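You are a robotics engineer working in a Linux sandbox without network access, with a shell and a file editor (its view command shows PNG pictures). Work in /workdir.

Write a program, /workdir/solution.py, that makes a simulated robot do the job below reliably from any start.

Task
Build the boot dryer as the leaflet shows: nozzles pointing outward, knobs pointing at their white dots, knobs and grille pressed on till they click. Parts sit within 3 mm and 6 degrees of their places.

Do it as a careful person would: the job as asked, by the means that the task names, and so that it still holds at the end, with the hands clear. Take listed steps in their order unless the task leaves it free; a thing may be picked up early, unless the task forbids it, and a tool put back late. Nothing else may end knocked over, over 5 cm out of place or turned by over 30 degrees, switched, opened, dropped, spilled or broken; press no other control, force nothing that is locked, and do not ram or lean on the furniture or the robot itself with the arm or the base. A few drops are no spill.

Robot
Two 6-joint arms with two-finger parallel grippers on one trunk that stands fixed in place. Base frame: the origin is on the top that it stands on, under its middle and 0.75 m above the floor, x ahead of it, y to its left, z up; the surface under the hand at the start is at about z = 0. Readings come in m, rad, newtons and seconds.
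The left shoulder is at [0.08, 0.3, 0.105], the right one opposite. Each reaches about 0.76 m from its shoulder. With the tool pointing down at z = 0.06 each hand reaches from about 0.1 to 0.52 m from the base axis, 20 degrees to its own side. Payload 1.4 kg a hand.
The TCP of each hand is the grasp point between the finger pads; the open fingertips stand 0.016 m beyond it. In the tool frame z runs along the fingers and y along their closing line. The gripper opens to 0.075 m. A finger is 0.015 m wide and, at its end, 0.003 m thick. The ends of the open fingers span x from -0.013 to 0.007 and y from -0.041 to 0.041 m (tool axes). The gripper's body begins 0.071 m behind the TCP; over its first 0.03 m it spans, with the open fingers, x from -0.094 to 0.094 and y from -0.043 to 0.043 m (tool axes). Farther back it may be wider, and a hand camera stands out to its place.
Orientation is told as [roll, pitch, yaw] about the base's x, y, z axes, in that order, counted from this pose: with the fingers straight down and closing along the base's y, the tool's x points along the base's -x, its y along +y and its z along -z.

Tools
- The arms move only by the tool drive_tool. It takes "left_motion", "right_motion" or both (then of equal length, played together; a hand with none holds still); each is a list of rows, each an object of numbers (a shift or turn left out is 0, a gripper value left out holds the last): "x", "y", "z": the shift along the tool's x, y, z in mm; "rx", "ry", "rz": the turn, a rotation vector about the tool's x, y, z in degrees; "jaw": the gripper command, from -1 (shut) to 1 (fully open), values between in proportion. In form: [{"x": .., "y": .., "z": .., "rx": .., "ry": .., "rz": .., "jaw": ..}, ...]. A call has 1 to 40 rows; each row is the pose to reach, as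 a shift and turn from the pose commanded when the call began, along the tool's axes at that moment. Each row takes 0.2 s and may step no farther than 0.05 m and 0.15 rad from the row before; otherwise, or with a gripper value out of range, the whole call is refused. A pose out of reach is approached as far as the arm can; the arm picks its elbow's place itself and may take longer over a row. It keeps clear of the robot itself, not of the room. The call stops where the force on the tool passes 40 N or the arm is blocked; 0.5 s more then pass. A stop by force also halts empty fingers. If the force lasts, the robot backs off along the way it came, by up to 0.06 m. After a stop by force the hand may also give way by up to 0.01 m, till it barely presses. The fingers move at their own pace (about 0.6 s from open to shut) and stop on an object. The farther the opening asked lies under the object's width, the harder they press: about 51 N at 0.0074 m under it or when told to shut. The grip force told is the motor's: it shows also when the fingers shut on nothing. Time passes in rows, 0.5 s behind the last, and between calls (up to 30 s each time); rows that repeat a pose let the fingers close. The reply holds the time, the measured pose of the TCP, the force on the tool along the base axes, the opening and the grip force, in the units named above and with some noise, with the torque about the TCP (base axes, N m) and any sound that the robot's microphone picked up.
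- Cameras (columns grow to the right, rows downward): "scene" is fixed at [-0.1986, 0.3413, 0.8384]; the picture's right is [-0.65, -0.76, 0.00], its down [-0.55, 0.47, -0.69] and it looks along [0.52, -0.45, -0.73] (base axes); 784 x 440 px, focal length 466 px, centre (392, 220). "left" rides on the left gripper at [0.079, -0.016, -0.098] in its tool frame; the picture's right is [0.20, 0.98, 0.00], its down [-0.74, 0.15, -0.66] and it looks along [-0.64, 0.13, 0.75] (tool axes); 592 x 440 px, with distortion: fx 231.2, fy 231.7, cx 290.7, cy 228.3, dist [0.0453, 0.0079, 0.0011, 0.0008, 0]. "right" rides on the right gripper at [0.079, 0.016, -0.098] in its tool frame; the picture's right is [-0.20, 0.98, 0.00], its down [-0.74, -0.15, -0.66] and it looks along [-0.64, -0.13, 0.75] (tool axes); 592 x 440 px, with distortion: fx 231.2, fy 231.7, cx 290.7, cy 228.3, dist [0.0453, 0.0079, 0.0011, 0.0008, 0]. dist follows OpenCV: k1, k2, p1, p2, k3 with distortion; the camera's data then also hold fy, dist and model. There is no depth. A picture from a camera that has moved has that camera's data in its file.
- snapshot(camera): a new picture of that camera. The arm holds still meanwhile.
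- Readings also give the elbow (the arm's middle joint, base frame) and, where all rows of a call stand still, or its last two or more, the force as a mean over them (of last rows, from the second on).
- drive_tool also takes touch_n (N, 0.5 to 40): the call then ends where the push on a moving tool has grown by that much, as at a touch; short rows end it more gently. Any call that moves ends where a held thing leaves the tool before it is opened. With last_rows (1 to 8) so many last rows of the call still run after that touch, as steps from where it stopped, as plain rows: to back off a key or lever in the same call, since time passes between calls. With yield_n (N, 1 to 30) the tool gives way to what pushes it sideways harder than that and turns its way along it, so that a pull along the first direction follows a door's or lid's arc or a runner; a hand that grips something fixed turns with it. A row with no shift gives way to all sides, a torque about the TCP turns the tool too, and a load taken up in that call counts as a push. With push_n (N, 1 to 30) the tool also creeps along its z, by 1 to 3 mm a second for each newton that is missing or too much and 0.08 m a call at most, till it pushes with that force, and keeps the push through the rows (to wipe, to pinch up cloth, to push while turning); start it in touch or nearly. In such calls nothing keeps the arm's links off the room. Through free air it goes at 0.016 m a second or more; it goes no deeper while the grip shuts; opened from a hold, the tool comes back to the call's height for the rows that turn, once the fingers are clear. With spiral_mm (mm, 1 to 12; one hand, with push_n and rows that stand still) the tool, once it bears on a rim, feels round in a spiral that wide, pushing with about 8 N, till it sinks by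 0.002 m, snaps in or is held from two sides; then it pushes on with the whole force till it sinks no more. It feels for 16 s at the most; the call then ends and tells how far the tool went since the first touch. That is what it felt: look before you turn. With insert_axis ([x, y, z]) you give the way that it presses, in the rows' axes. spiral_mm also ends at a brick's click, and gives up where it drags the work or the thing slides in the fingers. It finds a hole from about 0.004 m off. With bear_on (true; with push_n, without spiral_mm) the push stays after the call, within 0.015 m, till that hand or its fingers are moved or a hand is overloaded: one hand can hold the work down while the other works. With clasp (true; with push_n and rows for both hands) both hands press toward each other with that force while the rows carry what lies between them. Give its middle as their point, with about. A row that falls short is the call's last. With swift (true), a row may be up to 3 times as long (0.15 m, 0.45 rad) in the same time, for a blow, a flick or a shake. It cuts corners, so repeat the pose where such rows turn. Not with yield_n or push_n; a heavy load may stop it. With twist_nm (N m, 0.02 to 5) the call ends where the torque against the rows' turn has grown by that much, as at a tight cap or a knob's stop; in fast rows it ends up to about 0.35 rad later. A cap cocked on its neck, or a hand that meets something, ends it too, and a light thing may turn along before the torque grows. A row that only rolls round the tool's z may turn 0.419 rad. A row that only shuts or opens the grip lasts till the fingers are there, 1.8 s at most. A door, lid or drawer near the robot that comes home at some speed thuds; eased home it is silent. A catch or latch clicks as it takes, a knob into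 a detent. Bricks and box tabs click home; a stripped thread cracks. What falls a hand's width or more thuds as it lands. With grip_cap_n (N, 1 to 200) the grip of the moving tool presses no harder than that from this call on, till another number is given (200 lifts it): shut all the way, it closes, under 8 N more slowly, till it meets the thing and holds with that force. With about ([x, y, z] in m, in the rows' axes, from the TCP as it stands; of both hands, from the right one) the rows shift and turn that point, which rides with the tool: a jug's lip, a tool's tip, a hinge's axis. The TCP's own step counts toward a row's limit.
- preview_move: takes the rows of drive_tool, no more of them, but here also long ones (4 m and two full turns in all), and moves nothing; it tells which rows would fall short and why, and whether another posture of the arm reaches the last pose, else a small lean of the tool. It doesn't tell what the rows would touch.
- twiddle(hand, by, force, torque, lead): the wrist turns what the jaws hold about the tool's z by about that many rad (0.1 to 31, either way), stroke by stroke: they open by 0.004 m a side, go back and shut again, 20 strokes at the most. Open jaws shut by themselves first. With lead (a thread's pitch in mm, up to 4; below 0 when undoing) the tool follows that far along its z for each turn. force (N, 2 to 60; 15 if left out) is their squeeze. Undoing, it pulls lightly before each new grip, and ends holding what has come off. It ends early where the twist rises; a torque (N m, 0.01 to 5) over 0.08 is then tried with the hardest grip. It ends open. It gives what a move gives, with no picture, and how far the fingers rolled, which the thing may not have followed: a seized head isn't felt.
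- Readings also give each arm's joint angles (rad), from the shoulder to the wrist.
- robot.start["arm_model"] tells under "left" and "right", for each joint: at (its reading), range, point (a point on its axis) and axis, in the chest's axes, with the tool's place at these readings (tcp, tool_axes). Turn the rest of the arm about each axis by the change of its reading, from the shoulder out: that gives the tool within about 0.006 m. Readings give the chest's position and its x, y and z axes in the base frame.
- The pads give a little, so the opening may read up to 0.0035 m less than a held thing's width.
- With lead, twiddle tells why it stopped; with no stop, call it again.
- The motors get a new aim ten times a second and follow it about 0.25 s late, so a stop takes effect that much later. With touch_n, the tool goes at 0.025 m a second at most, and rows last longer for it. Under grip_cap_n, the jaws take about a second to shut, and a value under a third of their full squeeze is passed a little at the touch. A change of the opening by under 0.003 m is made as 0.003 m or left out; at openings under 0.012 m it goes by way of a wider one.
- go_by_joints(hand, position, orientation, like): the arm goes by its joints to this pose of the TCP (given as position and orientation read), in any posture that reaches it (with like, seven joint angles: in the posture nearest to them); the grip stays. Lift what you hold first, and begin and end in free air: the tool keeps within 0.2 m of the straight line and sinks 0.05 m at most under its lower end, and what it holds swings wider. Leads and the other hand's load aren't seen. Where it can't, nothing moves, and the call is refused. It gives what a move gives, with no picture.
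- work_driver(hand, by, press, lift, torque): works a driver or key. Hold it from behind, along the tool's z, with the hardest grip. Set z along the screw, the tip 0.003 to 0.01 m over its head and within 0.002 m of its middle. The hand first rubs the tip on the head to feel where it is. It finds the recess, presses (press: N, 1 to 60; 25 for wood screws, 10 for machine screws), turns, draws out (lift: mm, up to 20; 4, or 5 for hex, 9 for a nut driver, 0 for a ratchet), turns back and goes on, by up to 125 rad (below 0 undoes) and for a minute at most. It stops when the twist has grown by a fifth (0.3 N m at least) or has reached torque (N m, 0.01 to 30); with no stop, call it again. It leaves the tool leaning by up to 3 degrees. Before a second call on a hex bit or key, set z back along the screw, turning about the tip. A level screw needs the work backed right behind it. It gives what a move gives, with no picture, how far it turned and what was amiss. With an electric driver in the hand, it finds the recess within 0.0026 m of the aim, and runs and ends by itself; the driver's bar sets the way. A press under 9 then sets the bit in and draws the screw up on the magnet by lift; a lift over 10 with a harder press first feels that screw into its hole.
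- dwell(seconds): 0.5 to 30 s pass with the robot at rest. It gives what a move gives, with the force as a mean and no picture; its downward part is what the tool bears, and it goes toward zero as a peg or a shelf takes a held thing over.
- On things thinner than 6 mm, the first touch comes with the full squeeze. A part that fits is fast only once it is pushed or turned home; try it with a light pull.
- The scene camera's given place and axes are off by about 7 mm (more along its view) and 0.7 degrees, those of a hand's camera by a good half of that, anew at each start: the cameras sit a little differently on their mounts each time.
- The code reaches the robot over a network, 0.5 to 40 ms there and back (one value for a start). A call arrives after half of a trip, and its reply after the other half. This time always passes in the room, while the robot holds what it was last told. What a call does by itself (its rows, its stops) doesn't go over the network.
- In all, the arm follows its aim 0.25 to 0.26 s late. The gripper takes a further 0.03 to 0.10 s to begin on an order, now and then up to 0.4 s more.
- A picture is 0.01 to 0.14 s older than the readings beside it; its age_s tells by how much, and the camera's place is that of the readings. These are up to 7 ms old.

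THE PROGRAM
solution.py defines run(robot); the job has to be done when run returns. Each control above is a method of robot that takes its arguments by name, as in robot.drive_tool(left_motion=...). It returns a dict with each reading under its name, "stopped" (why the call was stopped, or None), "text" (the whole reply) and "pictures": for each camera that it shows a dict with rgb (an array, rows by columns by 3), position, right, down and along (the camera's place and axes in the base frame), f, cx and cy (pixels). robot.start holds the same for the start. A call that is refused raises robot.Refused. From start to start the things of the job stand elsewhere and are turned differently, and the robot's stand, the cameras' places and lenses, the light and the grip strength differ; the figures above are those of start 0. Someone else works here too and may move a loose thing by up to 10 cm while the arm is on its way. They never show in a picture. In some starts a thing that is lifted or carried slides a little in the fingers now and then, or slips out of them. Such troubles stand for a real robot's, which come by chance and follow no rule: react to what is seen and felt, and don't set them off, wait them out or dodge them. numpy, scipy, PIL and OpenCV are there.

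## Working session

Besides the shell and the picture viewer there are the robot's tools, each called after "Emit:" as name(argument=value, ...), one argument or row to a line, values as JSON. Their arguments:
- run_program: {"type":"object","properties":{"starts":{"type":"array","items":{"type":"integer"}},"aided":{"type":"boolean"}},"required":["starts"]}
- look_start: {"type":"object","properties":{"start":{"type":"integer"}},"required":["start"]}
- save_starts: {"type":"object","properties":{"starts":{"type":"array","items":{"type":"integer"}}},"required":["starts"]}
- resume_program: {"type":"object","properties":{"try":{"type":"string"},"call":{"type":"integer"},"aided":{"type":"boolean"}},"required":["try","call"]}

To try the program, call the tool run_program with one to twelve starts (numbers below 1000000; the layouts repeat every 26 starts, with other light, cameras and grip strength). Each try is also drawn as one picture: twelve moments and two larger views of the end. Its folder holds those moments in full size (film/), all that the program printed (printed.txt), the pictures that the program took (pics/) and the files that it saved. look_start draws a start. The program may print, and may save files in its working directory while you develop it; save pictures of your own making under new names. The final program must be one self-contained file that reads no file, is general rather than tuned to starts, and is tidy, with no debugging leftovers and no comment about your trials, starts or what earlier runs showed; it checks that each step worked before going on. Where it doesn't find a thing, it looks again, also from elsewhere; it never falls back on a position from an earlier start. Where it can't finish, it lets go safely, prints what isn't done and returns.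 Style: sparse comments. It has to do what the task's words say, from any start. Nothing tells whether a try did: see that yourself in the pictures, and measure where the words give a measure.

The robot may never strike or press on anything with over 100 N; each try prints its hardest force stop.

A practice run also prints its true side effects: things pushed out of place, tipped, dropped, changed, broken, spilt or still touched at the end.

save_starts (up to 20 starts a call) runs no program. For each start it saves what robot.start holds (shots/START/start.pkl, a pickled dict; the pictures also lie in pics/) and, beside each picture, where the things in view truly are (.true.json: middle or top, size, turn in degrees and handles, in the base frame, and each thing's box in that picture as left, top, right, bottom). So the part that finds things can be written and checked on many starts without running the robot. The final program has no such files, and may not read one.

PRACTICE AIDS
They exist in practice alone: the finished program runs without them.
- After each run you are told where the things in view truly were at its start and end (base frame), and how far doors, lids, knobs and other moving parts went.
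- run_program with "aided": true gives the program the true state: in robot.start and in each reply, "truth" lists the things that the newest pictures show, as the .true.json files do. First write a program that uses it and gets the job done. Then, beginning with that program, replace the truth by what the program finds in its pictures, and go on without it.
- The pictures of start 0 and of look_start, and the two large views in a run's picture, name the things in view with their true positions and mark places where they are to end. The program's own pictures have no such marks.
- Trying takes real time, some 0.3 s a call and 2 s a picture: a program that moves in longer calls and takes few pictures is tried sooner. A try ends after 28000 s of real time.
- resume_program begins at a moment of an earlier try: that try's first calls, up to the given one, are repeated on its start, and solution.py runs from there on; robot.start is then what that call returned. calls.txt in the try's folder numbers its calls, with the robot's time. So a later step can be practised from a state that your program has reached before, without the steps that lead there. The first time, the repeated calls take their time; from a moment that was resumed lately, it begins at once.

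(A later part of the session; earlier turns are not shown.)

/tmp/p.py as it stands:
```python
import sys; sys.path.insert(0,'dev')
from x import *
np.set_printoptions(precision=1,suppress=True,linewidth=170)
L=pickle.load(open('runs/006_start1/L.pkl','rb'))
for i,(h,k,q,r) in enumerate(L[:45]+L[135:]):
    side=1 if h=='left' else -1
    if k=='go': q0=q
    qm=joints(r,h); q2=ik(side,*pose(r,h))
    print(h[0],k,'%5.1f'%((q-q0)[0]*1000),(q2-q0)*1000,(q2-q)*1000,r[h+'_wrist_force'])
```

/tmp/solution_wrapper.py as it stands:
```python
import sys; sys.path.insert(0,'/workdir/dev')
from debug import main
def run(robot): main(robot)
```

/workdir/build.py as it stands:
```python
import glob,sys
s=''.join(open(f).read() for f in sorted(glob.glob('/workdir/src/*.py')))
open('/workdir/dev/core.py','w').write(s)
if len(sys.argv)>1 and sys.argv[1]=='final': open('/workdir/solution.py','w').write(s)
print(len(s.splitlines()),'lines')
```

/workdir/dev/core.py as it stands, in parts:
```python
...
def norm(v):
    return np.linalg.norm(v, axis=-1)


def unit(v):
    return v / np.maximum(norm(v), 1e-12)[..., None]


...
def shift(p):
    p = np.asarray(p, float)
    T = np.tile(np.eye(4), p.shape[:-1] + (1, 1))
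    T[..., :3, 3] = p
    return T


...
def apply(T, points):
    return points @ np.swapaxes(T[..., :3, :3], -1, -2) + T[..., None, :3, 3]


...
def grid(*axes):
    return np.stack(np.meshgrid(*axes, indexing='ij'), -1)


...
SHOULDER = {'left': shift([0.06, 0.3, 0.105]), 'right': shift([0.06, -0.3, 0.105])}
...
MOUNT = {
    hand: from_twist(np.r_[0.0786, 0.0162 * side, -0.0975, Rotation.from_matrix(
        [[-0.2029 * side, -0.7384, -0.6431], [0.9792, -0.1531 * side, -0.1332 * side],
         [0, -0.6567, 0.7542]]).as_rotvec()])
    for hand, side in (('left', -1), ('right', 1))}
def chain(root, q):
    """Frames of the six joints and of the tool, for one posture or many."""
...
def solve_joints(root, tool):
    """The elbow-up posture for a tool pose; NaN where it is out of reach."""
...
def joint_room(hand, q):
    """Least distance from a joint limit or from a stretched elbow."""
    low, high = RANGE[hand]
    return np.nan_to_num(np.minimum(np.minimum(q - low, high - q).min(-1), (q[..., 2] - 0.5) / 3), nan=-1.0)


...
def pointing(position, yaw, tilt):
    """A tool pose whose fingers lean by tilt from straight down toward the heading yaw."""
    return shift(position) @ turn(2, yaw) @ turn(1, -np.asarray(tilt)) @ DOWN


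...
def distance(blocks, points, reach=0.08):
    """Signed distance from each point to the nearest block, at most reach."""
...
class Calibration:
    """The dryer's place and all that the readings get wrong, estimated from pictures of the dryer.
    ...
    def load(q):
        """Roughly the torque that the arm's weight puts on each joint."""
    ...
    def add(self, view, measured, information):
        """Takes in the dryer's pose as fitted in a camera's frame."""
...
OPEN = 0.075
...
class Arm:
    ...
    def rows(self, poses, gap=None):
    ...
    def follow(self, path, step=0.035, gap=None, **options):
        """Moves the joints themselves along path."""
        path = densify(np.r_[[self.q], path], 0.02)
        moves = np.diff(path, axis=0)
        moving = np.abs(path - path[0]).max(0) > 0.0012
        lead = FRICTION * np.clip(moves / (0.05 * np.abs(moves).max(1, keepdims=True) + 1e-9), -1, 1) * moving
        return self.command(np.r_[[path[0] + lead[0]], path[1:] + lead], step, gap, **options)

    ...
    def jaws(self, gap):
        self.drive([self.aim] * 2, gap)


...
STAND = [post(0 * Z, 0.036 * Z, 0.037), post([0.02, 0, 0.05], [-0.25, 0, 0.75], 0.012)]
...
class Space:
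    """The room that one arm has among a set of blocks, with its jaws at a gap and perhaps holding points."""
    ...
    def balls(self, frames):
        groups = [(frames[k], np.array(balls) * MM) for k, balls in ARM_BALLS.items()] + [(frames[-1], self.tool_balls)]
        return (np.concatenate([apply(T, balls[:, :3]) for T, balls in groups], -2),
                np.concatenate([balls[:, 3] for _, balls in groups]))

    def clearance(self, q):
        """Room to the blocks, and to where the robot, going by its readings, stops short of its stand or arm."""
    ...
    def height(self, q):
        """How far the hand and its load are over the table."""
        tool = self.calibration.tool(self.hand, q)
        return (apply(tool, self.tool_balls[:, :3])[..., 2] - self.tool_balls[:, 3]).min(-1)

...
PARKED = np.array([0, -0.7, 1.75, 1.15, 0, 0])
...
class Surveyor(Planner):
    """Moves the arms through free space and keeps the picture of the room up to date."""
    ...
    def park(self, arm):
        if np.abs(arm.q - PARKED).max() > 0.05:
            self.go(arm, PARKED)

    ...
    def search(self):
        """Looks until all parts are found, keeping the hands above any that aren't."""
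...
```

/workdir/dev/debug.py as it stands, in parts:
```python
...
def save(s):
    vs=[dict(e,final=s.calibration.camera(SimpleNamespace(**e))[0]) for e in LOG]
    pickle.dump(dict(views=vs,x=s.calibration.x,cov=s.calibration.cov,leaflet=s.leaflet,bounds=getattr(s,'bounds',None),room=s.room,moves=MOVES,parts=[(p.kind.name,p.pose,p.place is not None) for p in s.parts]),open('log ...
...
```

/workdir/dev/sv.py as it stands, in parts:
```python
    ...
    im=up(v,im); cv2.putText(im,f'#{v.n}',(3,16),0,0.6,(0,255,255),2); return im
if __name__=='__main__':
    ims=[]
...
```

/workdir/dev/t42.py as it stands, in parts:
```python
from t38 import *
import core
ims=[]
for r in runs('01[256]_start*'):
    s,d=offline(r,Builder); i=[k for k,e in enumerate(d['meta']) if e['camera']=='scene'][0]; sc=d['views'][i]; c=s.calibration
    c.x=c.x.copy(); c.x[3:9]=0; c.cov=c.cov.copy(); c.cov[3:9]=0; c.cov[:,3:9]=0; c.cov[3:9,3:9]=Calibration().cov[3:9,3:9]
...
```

```bash
cd /workdir; cat > dev/exp4.py <<'E'
import sys; sys.path.insert(0,'/workdir/dev')
from core import *
import pickle,re,time
def main(robot):
    s=Surveyor(robot); rng=np.random.default_rng(1); DATA=[]
    for arm in s.arms.values(): arm.follow([arm.q-[0,0.25,0,0,0,0]])
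    for arm in s.arms.values(): s.park(arm)
    for hand,arm in s.arms.items():
        sp=Space(s.calibration,hand,[],OPEN,keep_off=0); t=time.time(); n=0
        while n<900 and time.time()-t<330:
            gap=rng.choice([0.02,0.045,0.075]) if n%100==0 else gap
            if abs(arm.gap-gap)>0.003: arm.jaws(gap)
            sp=Space(s.calibration,hand,[],gap,keep_off=0)
            N=3000; base=SHOULDER[hand][:3,3]*[1,1,0]
            pos=np.where(rng.random((N,1))<0.75,base+rng.uniform([-0.17,-0.2,0],[0.2,0.2,0],(N,3)),rng.uniform([-0.12,-0.15,0],[0.15,0.15,0],(N,3)))+np.outer(0.01+0.2*rng.random(N)**2.5,Z)
            end=pointing(pos,rng.uniform(-np.pi,np.pi,N),rng.uniform(-0.7,1.1,N)); qe=solve_joints(SHOULDER[hand],end)
            ok=joint_room(hand,qe)>0.04; end,qe=end[ok],qe[ok]; c=sp.clearance(qe); ok=(c<0.0)&(c>-0.02)&(sp.height(qe)>0); end=end[ok]
            for E in end[:25]:
                way=unit(rng.normal(0,1,3)+0.7*unit(Z-E[:3,2])); line=shift(np.linspace(0.07,0,15)[:,None]*way)@E; q=solve_joints(SHOULDER[hand],line)
                if (joint_room(hand,q)<0.03).any() or np.abs(np.diff(q,axis=0)).max()>0.1 or sp.clearance(q[:1])[0]<0.033: continue
                high=q[0].copy(); high[1:]=PARKED[1:]
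                path=np.r_[np.linspace(arm.q,high,9)[1:],np.linspace(high,q[0],14)[1:-1]]
                if sp.clearance(path).min()<0.028: continue
                try: text=robot.preview_move(**arm.rows(np.r_[chain(SHOULDER[hand],path)[-1],line]))['text']
                except robot.Refused as r: text='refused '+str(r)
                DATA.append((hand,arm.gap,line,len(path),text)); n+=1
                if n%100==0: break
    pickle.dump(DATA,open('guard.pkl','wb')); print(len(DATA))
E
cat > solution.py <<'E'
import sys; sys.path.insert(0,'/workdir/dev')
from exp4 import main
def run(robot): main(robot)
E
python3 build.py
```

```text
2253 lines
```

Emit:
run_program(
  starts=[0],
)

```text
start 0: the program ran to its end; ended at 1231 s after 951 calls; force stops 0; side effects: none; picture: runs/025_start0/film.png
truly, at the start (base frame, m): boot dryer base middle [0.357, -0.229, 0.042], turned -88.0 degrees; dryer air filter middle [0.121, 0.026, 0.014], turned -130.0 degrees; cedar scent block middle [0.129, -0.259, 0.023], turned 92.0 degrees; drip cup middle [0.208, 0.218, 0.007], turned -92.0 degrees; long air tube middle [0.432, 0.205, 0.048], turned -117.0 degrees; shoe nozzle middle [0.421, -0.013, 0.04], turned 80.0 degrees; drip cup middle [0.269, -0.651, 0.007], turned 60.0 degrees; long air tube middle [0.409, -0.466, 0.048], turned -68.0 degrees; shoe nozzle middle [0.484, -0.498, 0.04], turned 174.0 degrees; drip cup middle [0.524, 0.064, 0.007], turned 167.0 degrees; long air tube middle [0.34, 0.131, 0.048], turned 154.0 degrees; short extension tube middle [0.572, 0.217, 0.036], turned -88.0 degrees; boot nozzle middle [0.244, 0.109, 0.048], turned -22.0 degrees; drip cup middle [0.09, -0.469, 0.007], turned -89.0 degrees; long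 air tube middle [0.567, -0.523, 0.048], turned -8.0 degrees; short extension tube middle [0.362, -0.571, 0.036], turned -125.0 degrees
truly, at the end (base frame, m): boot dryer base middle [0.357, -0.229, 0.042], turned -88.0 degrees; dryer air filter middle [0.121, 0.026, 0.014], turned -130.0 degrees; cedar scent block middle [0.129, -0.259, 0.023], turned 92.0 degrees; drip cup middle [0.208, 0.218, 0.007], turned -92.0 degrees; long air tube middle [0.432, 0.205, 0.048], turned -117.0 degrees; shoe nozzle middle [0.421, -0.013, 0.04], turned 80.0 degrees; drip cup middle [0.269, -0.651, 0.007], turned 60.0 degrees; long air tube middle [0.409, -0.466, 0.048], turned -68.0 degrees; shoe nozzle middle [0.484, -0.498, 0.04], turned 174.0 degrees; drip cup middle [0.524, 0.064, 0.007], turned 167.0 degrees; long air tube middle [0.34, 0.131, 0.048], turned 154.0 degrees; short extension tube middle [0.572, 0.217, 0.036], turned -88.0 degrees; boot nozzle middle [0.244, 0.109, 0.048], turned -22.0 degrees; long air tube middle [0.567, -0.523, 0.048], turned -8.0 degrees; short extension tube middle [0.362, -0.571, 0.036], turned -125.0 degrees; boot nozzle middle [0.373, -0.725, 0.048], turned 60.0 degrees
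0
```

```bash
cd /workdir/dev; cat > t47.py <<'E'
from load import *
import collections,time
c=Calibration(); rng=np.random.default_rng(1); out={}
for hand in SHOULDER:
    why=collections.Counter(); L=[]; t=time.time()
    while len(L)<900 and time.time()-t<200:
        gap=(0.02,0.045,0.075)[len(L)//300]; sp=Space(c,hand,[],gap,keep_off=0)
        N=3000; base=SHOULDER[hand][:3,3]*[1,1,0]
        pos=np.where(rng.random((N,1))<0.75,base+rng.uniform([-0.17,-0.2,0],[0.2,0.2,0],(N,3)),rng.uniform([-0.12,-0.15,0],[0.15,0.15,0],(N,3)))+np.outer(0.01+0.2*rng.random(N)**2.5,Z)
        end=pointing(pos,rng.uniform(-np.pi,np.pi,N),rng.uniform(-0.7,1.1,N)); qe=solve_joints(SHOULDER[hand],end)
        ok=joint_room(hand,qe)>0.04; end,qe=end[ok],qe[ok]; cl=sp.clearance(qe); ok=(cl<0.003)&(cl>-0.02)&(sp.height(qe)>0); end=end[ok]
        for E in end[:40]:
            way=unit(rng.normal(0,1,(12,3))+0.7*unit(Z-E[:3,2])); st=solve_joints(SHOULDER[hand],shift(0.06*way)@E); g=joint_room(hand,st)>0.03
            if not g.any(): why['j0']+=1; continue
            cl=sp.clearance(st[g]); way=way[g][cl.argmax()]
            line=shift(np.linspace(0.06,0,13)[:,None]*way)@E; q=solve_joints(SHOULDER[hand],line)
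            if (joint_room(hand,q)<0.03).any() or np.abs(np.diff(q,axis=0)).max()>0.1: why['j']+=1; continue
            if cl.max()<0.03: why['c']+=1; continue
            high=q[0].copy(); high[1:]=PARKED[1:]
            path=np.r_[np.linspace(PARKED,high,11)[1:],np.linspace(high,q[0],17)[1:-1]]
            if sp.clearance(path).min()<0.024: why['p']+=1; continue
            L.append((gap,path,line))
    print(hand,len(L),why,Space(c,hand,[],OPEN,keep_off=0).clearance(PARKED[None])); out[hand]=L
pickle.dump(out,open('guard_in.pkl','wb'))
E
python3 t47.py
```

```text
left 0 Counter({'c': 108891, 'j': 481, 'j0': 188}) [0.]
right 0 Counter({'c': 108888, 'j': 463, 'j0': 169}) [0.]
```

```bash
cd /workdir/dev; python3 - <<'E'
s=open('t47.py').read()
s=s.replace("c=Calibration();","import core\n_d=core.distance\ncore.distance=lambda b,p,reach=0.12:_d(b,p,reach)\nc=Calibration();")
open('t47.py','w').write(s)
E
python3 t47.py; cat > exp4.py <<'E'
import sys; sys.path.insert(0,'/workdir/dev')
from core import *
import pickle
def main(robot):
    s=Surveyor(robot); DATA=[]; IN=pickle.load(open('/workdir/dev/guard_in.pkl','rb'))
    for arm in s.arms.values(): arm.follow([arm.q-[0,0.25,0,0,0,0]])
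    for arm in s.arms.values(): s.park(arm)
    for hand,arm in s.arms.items():
        for gap,path,line in IN[hand]:
            if abs(arm.gap-gap)>0.004: arm.jaws(gap)
            try: text=robot.preview_move(**arm.rows(np.r_[chain(SHOULDER[hand],path)[-1],line]))['text']
            except robot.Refused as r: text='refused '+str(r)
            DATA.append((hand,arm.gap,line,len(path),text))
    pickle.dump(DATA,open('guard.pkl','wb')); print(len(DATA))
E
```

```text
left 923 Counter({'c': 547, 'p': 84, 'j': 4, 'j0': 2}) [0.]
right 925 Counter({'c': 546, 'p': 81, 'j': 5, 'j0': 3}) [0.]
```

Emit:
run_program(
  starts=[0],
)

```text
start 0: the program ran to its end; ended at 81 s after 1860 calls; force stops 0; side effects: none; picture: runs/026_start0/film.png
truly, at the start (base frame, m): boot dryer base middle [0.357, -0.229, 0.042], turned -88.0 degrees; dryer air filter middle [0.121, 0.026, 0.014], turned -130.0 degrees; cedar scent block middle [0.129, -0.259, 0.023], turned 92.0 degrees; drip cup middle [0.208, 0.218, 0.007], turned -92.0 degrees; long air tube middle [0.432, 0.205, 0.048], turned -117.0 degrees; shoe nozzle middle [0.421, -0.013, 0.04], turned 80.0 degrees; drip cup middle [0.269, -0.651, 0.007], turned 60.0 degrees; long air tube middle [0.409, -0.466, 0.048], turned -68.0 degrees; shoe nozzle middle [0.484, -0.498, 0.04], turned 174.0 degrees; drip cup middle [0.524, 0.064, 0.007], turned 167.0 degrees; long air tube middle [0.34, 0.131, 0.048], turned 154.0 degrees; short extension tube middle [0.572, 0.217, 0.036], turned -88.0 degrees; boot nozzle middle [0.244, 0.109, 0.048], turned -22.0 degrees; drip cup middle [0.09, -0.469, 0.007], turned -89.0 degrees; long air tube middle [0.567, -0.523, 0.048], turned -8.0 degrees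; short extension tube middle [0.362, -0.571, 0.036], turned -125.0 degrees
truly, at the end (base frame, m): boot dryer base middle [0.357, -0.229, 0.042], turned -88.0 degrees; dryer air filter middle [0.121, 0.026, 0.014], turned -130.0 degrees; cedar scent block middle [0.129, -0.259, 0.023], turned 92.0 degrees; drip cup middle [0.208, 0.218, 0.007], turned -92.0 degrees; long air tube middle [0.432, 0.205, 0.048], turned -117.0 degrees; shoe nozzle middle [0.421, -0.013, 0.04], turned 80.0 degrees; drip cup middle [0.269, -0.651, 0.007], turned 60.0 degrees; long air tube middle [0.409, -0.466, 0.048], turned -68.0 degrees; shoe nozzle middle [0.484, -0.498, 0.04], turned 174.0 degrees; drip cup middle [0.524, 0.064, 0.007], turned 167.0 degrees; long air tube middle [0.34, 0.131, 0.048], turned 154.0 degrees; short extension tube middle [0.572, 0.217, 0.036], turned -88.0 degrees; boot nozzle middle [0.244, 0.109, 0.048], turned -22.0 degrees; long air tube middle [0.567, -0.523, 0.048], turned -8.0 degrees; short extension tube middle [0.362, -0.571, 0.036], turned -125.0 degrees; boot nozzle middle [0.373, -0.725, 0.048], turned 60.0 degrees
1848
```

```bash
cd /workdir; cp /tmp/solution_wrapper.py solution.py; cd dev; cat > t48.py <<'E'
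from load import *
import re,collections
D=pickle.load(open('../runs/026_start0/guard.pkl','rb')); why=collections.Counter(); B=[]
for hand,gap,line,n,text in D:
    m=re.search(r'\(row (\d+): ([^;]*); short by ([\d.]+) m',text)
    if not m: why[text[:40]]+=1; B.append((hand,gap,line[-1],'free')); continue
    k=int(m[1])-1-n; why[m[2],'path' if k<0 else 'first' if k==0 else 'line']+=1
    if k>0:
        w=unit(line[0,:3,3]-line[-1,:3,3]); B.append((hand,gap,shift(w*min(float(m[3]),0.005)*0.5+w*0.00125)@line[k],m[2]))
    elif k==0: B.append((hand,gap,line[0],'inside'))
print(why)
c=Calibration(); groups=collections.defaultdict(list)
for hand,gap,T,w in B:
    q=solve_joints(SHOULDER[hand],T); sp=Space(c,hand,[],gap); ce,ra=sp.balls(chain(SHOULDER[hand],q))
    ds=np.array([distance([b],ce[2:],0.2)-ra[2:] for b in STAND]); b,i=np.unravel_index(ds.argmin(),ds.shape)
    bulky=ce[np.isin(ra,(0.020,0.021)),None,:]; own=(norm(bulky-ce[None,:7])-ra[:7]-0.015)
    i+=2; x=(sp.tool_balls[i-10]*1000) if i>=10 else None
    part='arm%d'%i if x is None else 'finger' if x[3]<11.5 else 'palm' if x[3]==20 else 'motor' if x[3]==38 else 'cam'
    key=(w[-14:],['foot','pole','plate','base','plate','base'][b],part) if ds.min()<own.min() else (w[-14:],'own',own.min(0).argmin())
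    groups[key].append(min(ds.min(),own.min())*1000)
for k,v in sorted(groups.items(),key=lambda kv:str(kv[0])): print(k,len(v),np.percentile(v,[0,10,50,90,100]))
pickle.dump(B,open('guard_b.pkl','wb'))
E
python3 t48.py
```

```text
Counter({("the arm would meet the robot's body", 'line'): 1559, 'every row is in reach': 94, ('joint 4 at its end (1 is at the shoulder)', 'path'): 73, ("the arm would meet the robot's body", 'path'): 48, ('joint 1 at its end (1 is at the shoulder)', 'path'): 28, ("the arm would meet the robot's body", 'first'): 19, ('joint 4 at its end (1 is at the shoulder)', 'first'): 7, ('joint 6 at its end (1 is at the shoulder)', 'first'): 6, ('joint 4, 6 at its end (1 is at the shoulder)', 'path'): 5, ('joint 6 at its end (1 is at the shoulder)', 'path'): 5, ('joint 1, 4 at its end (1 is at the shoulder)', 'path'): 3, ('joint 1 at its end (1 is at the shoulder)', 'first'): 1})
("e robot's body", 'base', 'cam') 364 [-7.5  3.4 14.4 25.1 33.6]
("e robot's body", 'base', 'finger') 222 [-9.6 10.8 18.1 26.4 39.6]
("e robot's body", 'base', 'palm') 170 [-2.3  6.3 15.1 23.4 36.6]
("e robot's body", 'foot', 'cam') 8 [ 2.5  4.6  7.2 15.  21.2]
("e robot's body", 'foot', 'finger') 55 [-2.6  9.8 16.4 20.3 22.4]
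("e robot's body", 'foot', 'palm') 4 [13.  13.7 17.7 20.2 20.3]
("e robot's body", 'own', np.int64(0)) 23 [ 0.2  4.7 10.7 27.5 33.1]
("e robot's body", 'plate', 'cam') 70 [ 1.2  5.5 12.4 21.1 26.5]
("e robot's body", 'plate', 'finger') 271 [-6.8 12.8 17.8 22.9 31. ]
("e robot's body", 'plate', 'palm') 13 [ 9.5 12.1 26.5 38.4 42.2]
("e robot's body", 'pole', 'arm7') 15 [-7.1 -6.8 -6.   6.3 16.9]
("e robot's body", 'pole', 'arm8') 113 [-12.   -4.    4.1   9.6  22.6]
("e robot's body", 'pole', 'arm9') 1 [10.7 10.7 10.7 10.7 10.7]
("e robot's body", 'pole', 'cam') 53 [-9.7 -2.4  3.1  9.3 13.6]
("e robot's body", 'pole', 'finger') 99 [ 4.   5.3 11.9 22.1 35. ]
("e robot's body", 'pole', 'palm') 78 [-6.   3.3 11.1 22.6 29.5]
('free', 'base', 'cam') 13 [-3.3 -1.5  0.8  1.6  2.4]
('free', 'base', 'finger') 2 [-8.5 -7.7 -4.8 -1.8 -1.1]
('free', 'base', 'palm') 3 [-2.  -1.4  1.   1.7  1.9]
('free', 'own', np.int64(0)) 11 [-3.7 -1.2  1.3  2.7  2.9]
('free', 'pole', 'arm7') 12 [-5.9 -5.8 -3.3  1.7  2. ]
('free', 'pole', 'arm8') 33 [-8.3 -6.8  0.5  2.5  2.9]
('free', 'pole', 'cam') 13 [-8.  -3.3 -0.3  2.3  2.4]
('free', 'pole', 'palm') 7 [-2.3 -1.2  1.6  2.1  2.4]
('inside', 'base', 'finger') 4 [30.3 30.6 38.5 46.9 47.5]
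('inside', 'base', 'palm') 2 [30.6 30.8 31.7 32.5 32.7]
('inside', 'own', np.int64(0)) 1 [30.3 30.3 30.3 30.3 30.3]
('inside', 'plate', 'cam') 1 [51.5 51.5 51.5 51.5 51.5]
('inside', 'plate', 'finger') 8 [35.6 36.9 43.1 47.6 48.5]
('inside', 'plate', 'palm') 2 [32.  32.3 33.6 34.8 35.1]
('inside', 'pole', 'arm5') 1 [30.4 30.4 30.4 30.4 30.4]
('inside', 'pole', 'arm8') 7 [37.  37.6 46.6 56.3 60.6]
('inside', 'pole', 'cam') 2 [40.9 41.4 43.4 45.3 45.8]
('inside', 'pole', 'finger') 2 [35.5 37.  43.  48.9 50.4]
('inside', 'pole', 'palm') 3 [49.5 50.8 55.9 58.1 58.6]
```

```bash
cd /workdir/dev; cat > t49.py <<'E'
from load import *
import re,collections
D=pickle.load(open('../runs/026_start0/guard.pkl','rb')); IN=pickle.load(open('guard_in.pkl','rb')); IN=IN['left']+IN['right']
def radial(q): return chain(np.eye(4),q)[4][...,:2,3]
rows=[]
for (hand,gap,line,n,text),(_,path,_) in zip(D,IN):
    m=re.search(r'\(row (\d+): ([^;]*); short by ([\d.]+) m',text); k=int(m[1])-1 if m else 99
    q=np.r_[path,[solve_joints(SHOULDER[hand],line[0])]]; w=radial(q); r=w[:,0]*np.cos(q[:,0])+w[:,1]*np.sin(q[:,0])
    rows.append((r.min(),k<=n and m[2],np.abs(np.diff(q,axis=0)).max(),r[min(k,n)],q[min(k,n)]))
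for lo,hi in ((-1,0),(0,0.01),(0.01,0.02),(0.02,0.03),(0.03,0.04),(0.04,0.06),(0.06,0.08),(0.08,0.1),(0.1,1)):
    s=[r for r in rows if lo<=r[0]<hi]; print(lo,hi,len(s),collections.Counter(r[1] and r[1][:10] for r in s))
for r in [r for r in rows if r[1] and 'joint' in r[1] and r[0]>0.03][:12]: print(r[1][:10],round(r[2],2),round(r[3],3),np.array2string(r[4],precision=2))
E
python3 t49.py
```

```text
-1 0 0 Counter()
0 0.01 0 Counter()
0.01 0.02 0 Counter()
0.02 0.03 1 Counter({False: 1})
0.03 0.04 4 Counter({False: 4})
0.04 0.06 8 Counter({False: 6, 'joint 1 at': 2})
0.06 0.08 15 Counter({False: 15})
0.08 0.1 1820 Counter({False: 1627, 'joint 4 at': 80, 'the arm wo': 67, 'joint 1 at': 27, 'joint 6 at': 11, 'joint 4, 6': 5, 'joint 1, 4': 3})
0.1 1 0 Counter()
joint 4 at 0.25 0.189 [-2.45 -0.38  1.87  1.27 -0.28  1.04]
joint 4, 6 0.22 0.246 [-2.25 -0.08  2.21  0.9  -0.    0.95]
joint 6 at 0.24 0.225 [-2.4   0.21  2.34  1.12 -0.48  0.67]
joint 4 at 0.24 0.304 [-2.39  0.15  1.7   1.4  -0.34  0.83]
joint 4 at 0.23 0.159 [-2.28 -0.51  2.31  1.13 -0.13  1.07]
joint 4 at 0.25 0.247 [-2.53 -0.12  1.89  1.28 -0.41  0.93]
joint 4 at 0.23 0.202 [-2.32 -0.27  1.67  1.43  0.29  0.83]
joint 6 at 0.2 0.178 [-2.   -0.48  2.5   0.65  0.85  0.98]
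joint 4 at 0.23 0.201 [-2.25 -0.3   2.24  1.08  0.01  0.99]
joint 1 at 0.27 0.181 [-2.65 -0.47  2.59  0.45  0.29  0.45]
joint 4 at 0.18 0.185 [-1.82 -0.37  1.93  1.37  0.78  1.26]
joint 4 at 0.24 0.271 [-2.41 -0.02  2.01  1.03 -0.12  0.89]
```

```bash
cd /workdir/dev; cat > t50.py <<'E'
from load import *
from scipy.optimize import least_squares
import collections
B=[b for b in pickle.load(open('guard_b.pkl','rb'))]
kind=np.array([0 if b[3]=='free' else 2 if b[3]=='inside' else 1 for b in B]); side=np.array([-1 if b[0]=='left' else 1 for b in B]); gap=np.array([b[1] for b in B])*1000
F=np.array([chain(SHOULDER[b[0]],solve_joints(SHOULDER[b[0]],b[2])) for b in B]); F[...,:3,3]*=1000
root=np.array([SHOULDER[b[0]] for b in B]); root[:,:3,3]*=1000
P=dict(m=15,px0=-94,px1=10,py=43,pz0=-101,pz1=-71,pc=2,cx=82,cy=16,cz=-101,chx=21,chy=21,chz=12,mr=38,mz=-130,wr=46,w3=54,
 post_x=63,post_r=40,post_top=70,pl0=38,pl1=82,ply=90,plz=43,l0=-40,l1=45,ly0=-40,ly1=40,lz0=-40,lz1=30,ur=40,uy=0,ux=0,foot_r=37,foot_z=36,foot_x=0,foot_y=0,ox=20,oy=0,sx=-0.386,sy=0,pr=12,fw=0,ftip=16,fx=6,fr=-68,fy=24)
names=list(P); x0=np.array([P[k] for k in names],float); scale=np.array([0.2 if k in('sx','sy') else 12. for k in names])
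def sbox(p,lo,hi,c=0):
    d=np.abs(p-(np.add(lo,hi))/2)-(np.subtract(hi,lo))/2+c; return norm(d.clip(0))+d.max(-1).clip(None,0)-c
def scyl(p,x,y,r,z0,z1):
    a=np.hypot(p[...,0]-x,p[...,1]-y)-r; b=np.abs(p[...,2]-(z0+z1)/2)-(z1-z0)/2; return np.hypot(a.clip(0),b.clip(0))+np.maximum(a,b).clip(None,0)
G=grid(*[np.linspace(0,1,5)]*3).reshape(-1,3); G=G[((G==0)|(G==1)).any(1)]
G3=grid(*[np.linspace(0,1,3)]*3).reshape(-1,3)
MR={s:MOUNT[h][:3,:3] for h,s in (('left',-1),('right',1))}
def table(x):
    p=SimpleNamespace(**dict(zip(names,x))); n=len(B); groups={}
    lo=np.array([p.px0,-p.py,p.pz0])+p.pc; hi=np.array([p.px1,p.py,p.pz1])-p.pc
    groups['palm']=(apply(F[:,-1],lo+G*(hi-lo)),p.pc)
    cam=np.array([(G3*2-1)*[p.chx,p.chy,p.chz]@MR[s].T+[p.cx,p.cy*s,p.cz] for s in (-1,1)])[(side+1)//2]
    groups['cam']=(cam@np.swapaxes(F[:,-1,:3,:3],1,2)+F[:,-1,None,:3,3],0)
    ring=[np.array(v,float) for v in ([(p.fx,0,p.ftip),(2,0,p.ftip),(p.fx,3+p.fw,p.ftip),(2,3+p.fw,p.ftip)],[(p.fx,0,3),(-10,0,6),(p.fx,5+p.fw,3),(-10,5+p.fw,6)],[(10,3,-60),(p.fr,3,-48),(10,p.fy,-58),(p.fr,p.fy,-48)])]
    f=np.concatenate([ring[0]]+[ring[1]+(ring[2]-ring[1])*t for t in np.linspace(0,1,5)]); f=f[None]+gap[:,None,None]*Y/2; f=np.concatenate([f,f*[1,-1,1]],1)
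    groups['finger']=(f@np.swapaxes(F[:,-1,:3,:3],1,2)+F[:,-1,None,:3,3],0)
    groups['motor']=(apply(F[:,-1],np.array([[-44,0,p.mz]])),p.mr)
    groups['w8']=(apply(F[:,3],np.array([[-58,0,66.]])),p.wr); groups['w7']=(apply(F[:,3],np.array([[0,0,0.]])),p.w3)
    out={}
    for g,(pts,r) in groups.items():
        def inn(T): return (pts-T[:,None,:3,3])@T[:,:3,:3]
        loc=pts-root[:,None,:3,3]*[0,1,0]; u=inn(F[:,1]); l=inn(F[:,0])
        a=np.array([p.ox,p.oy,50]); dirn=unit(np.array([p.sx,p.sy,1])); t=((pts-a)@dirn).clip(0,800)
        for k,d in dict(post=scyl(loc,p.post_x,0,p.post_r,0,p.post_top),plate=sbox(loc,[p.pl0,-p.ply,0],[p.pl1,p.ply,p.plz]),link=sbox(l,[p.l0,p.ly0,p.lz0],[p.l1,p.ly1,p.lz1],8),
            upper=norm(u-[p.ux,p.uy,0]-u[...,2:].clip(0,264)*Z)-p.ur,foot=scyl(pts,p.foot_x,p.foot_y,p.foot_r,0,p.foot_z),pole=norm(pts-a-t[...,None]*dirn)-p.pr).items(): out[k,g]=d.min(1)-r-p.m
    return out
def res(x):
    d=np.min(list(table(x).values()),0); d=np.where(kind==0,d.clip(None,0),np.where(kind==2,d.clip(0),d)); return np.r_[d/1.5,(x-x0)/scale*2]
if __name__=='__main__':
    x=x0
    for fs in (4,1.5): x=least_squares(res,x,loss='soft_l1' if fs>2 else 'cauchy',f_scale=fs,x_scale=scale,max_nfev=25,diff_step=None).x
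    print({k:round(v,3 if k in('sx','sy') else 1) for k,v in zip(names,x.tolist())}); t=table(x); keys=list(t); d=np.array(list(t.values())); best=d.argmin(0); d=d.min(0)
    print(np.percentile(d[kind==1],[1,5,25,50,75,95,99]),np.percentile(d[kind==0],[0,10,50]),np.percentile(d[kind==2],[50,90,100]))
    for i,k in enumerate(keys):
        s=(best==i)&(kind==1)
        if s.sum()>3: print(k,s.sum(),np.percentile(d[s],[0,10,50,90,100]))
    np.save('guard_x.npy',x)
E
time python3 t50.py
```

```text
{'m': -16.8, 'px0': -100.4, 'px1': -8.8, 'py': 43.8, 'pz0': -80.0, 'pz1': -62.2, 'pc': -6.6, 'cx': 83.8, 'cy': 18.3, 'cz': -111.4, 'chx': 13.0, 'chy': 11.2, 'chz': 15.8, 'mr': 36.3, 'mz': -132.8, 'wr': 43.5, 'w3': 43.7, 'post_x': 56.2, 'post_r': 59.6, 'post_top': 70.0, 'pl0': 7.0, 'pl1': 112.0, 'ply': 119.6, 'plz': 75.8, 'l0': -40.0, 'l1': 72.4, 'ly0': -50.7, 'ly1': 43.9, 'lz0': -54.2, 'lz1': 36.8, 'ur': 65.3, 'uy': 0.2, 'ux': -7.9, 'foot_r': 66.6, 'foot_z': 66.2, 'foot_x': -1.6, 'foot_y': 0.6, 'ox': 20.6, 'oy': -2.5, 'sx': -0.387, 'sy': 0.01, 'pr': 33.0, 'fw': 2.9, 'ftip': 15.4, 'fx': 8.0, 'fr': -82.0, 'fy': 31.0}
[-8.9 -5.3 -1.8  0.1  2.   6.   9.8] [-9.9 -6.  -0.1] [24.6 48.1 60.2]
('plate', 'palm') 17 [-5.9 -3.9  0.1  4.8  8.3]
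('link', 'palm') 21 [-2.9 -1.9  1.   5.7  7.6]
('upper', 'palm') 61 [-7.3 -3.4 -0.4  4.4  7.1]
('foot', 'palm') 12 [-6.9 -5.8  1.8  9.9 21. ]
('pole', 'palm') 77 [-8.7 -5.5  0.1  4.7 20.1]
('plate', 'cam') 67 [-6.4 -2.2  0.8  3.4  9.4]
('link', 'cam') 67 [-5.1 -3.5 -0.7  3.1  6.1]
('upper', 'cam') 305 [-13.6  -4.6  -0.    3.2   7.7]
('foot', 'cam') 11 [-1.7 -1.2  0.1  2.9  3.4]
('pole', 'cam') 47 [-5.3 -3.4 -0.1  4.9 11.3]
('plate', 'finger') 298 [-9.1 -4.2 -0.3  4.2 14.1]
('link', 'finger') 117 [-7.4 -4.4  0.3  5.8 14.7]
('upper', 'finger') 171 [-5.3 -2.5  0.   4.  10. ]
('foot', 'finger') 82 [-5.4 -2.2 -0.1  2.5  7.3]
('pole', 'finger') 100 [-5.8 -3.9  1.1  6.9 16. ]
('pole', 'w8') 87 [-13.5  -6.7   1.    6.    8.8]
('pole', 'w7') 10 [-1.4 -1.1  0.1  8.8  9. ]
real	4m14.935s
user	3m33.874s
sys	0m42.460s
```

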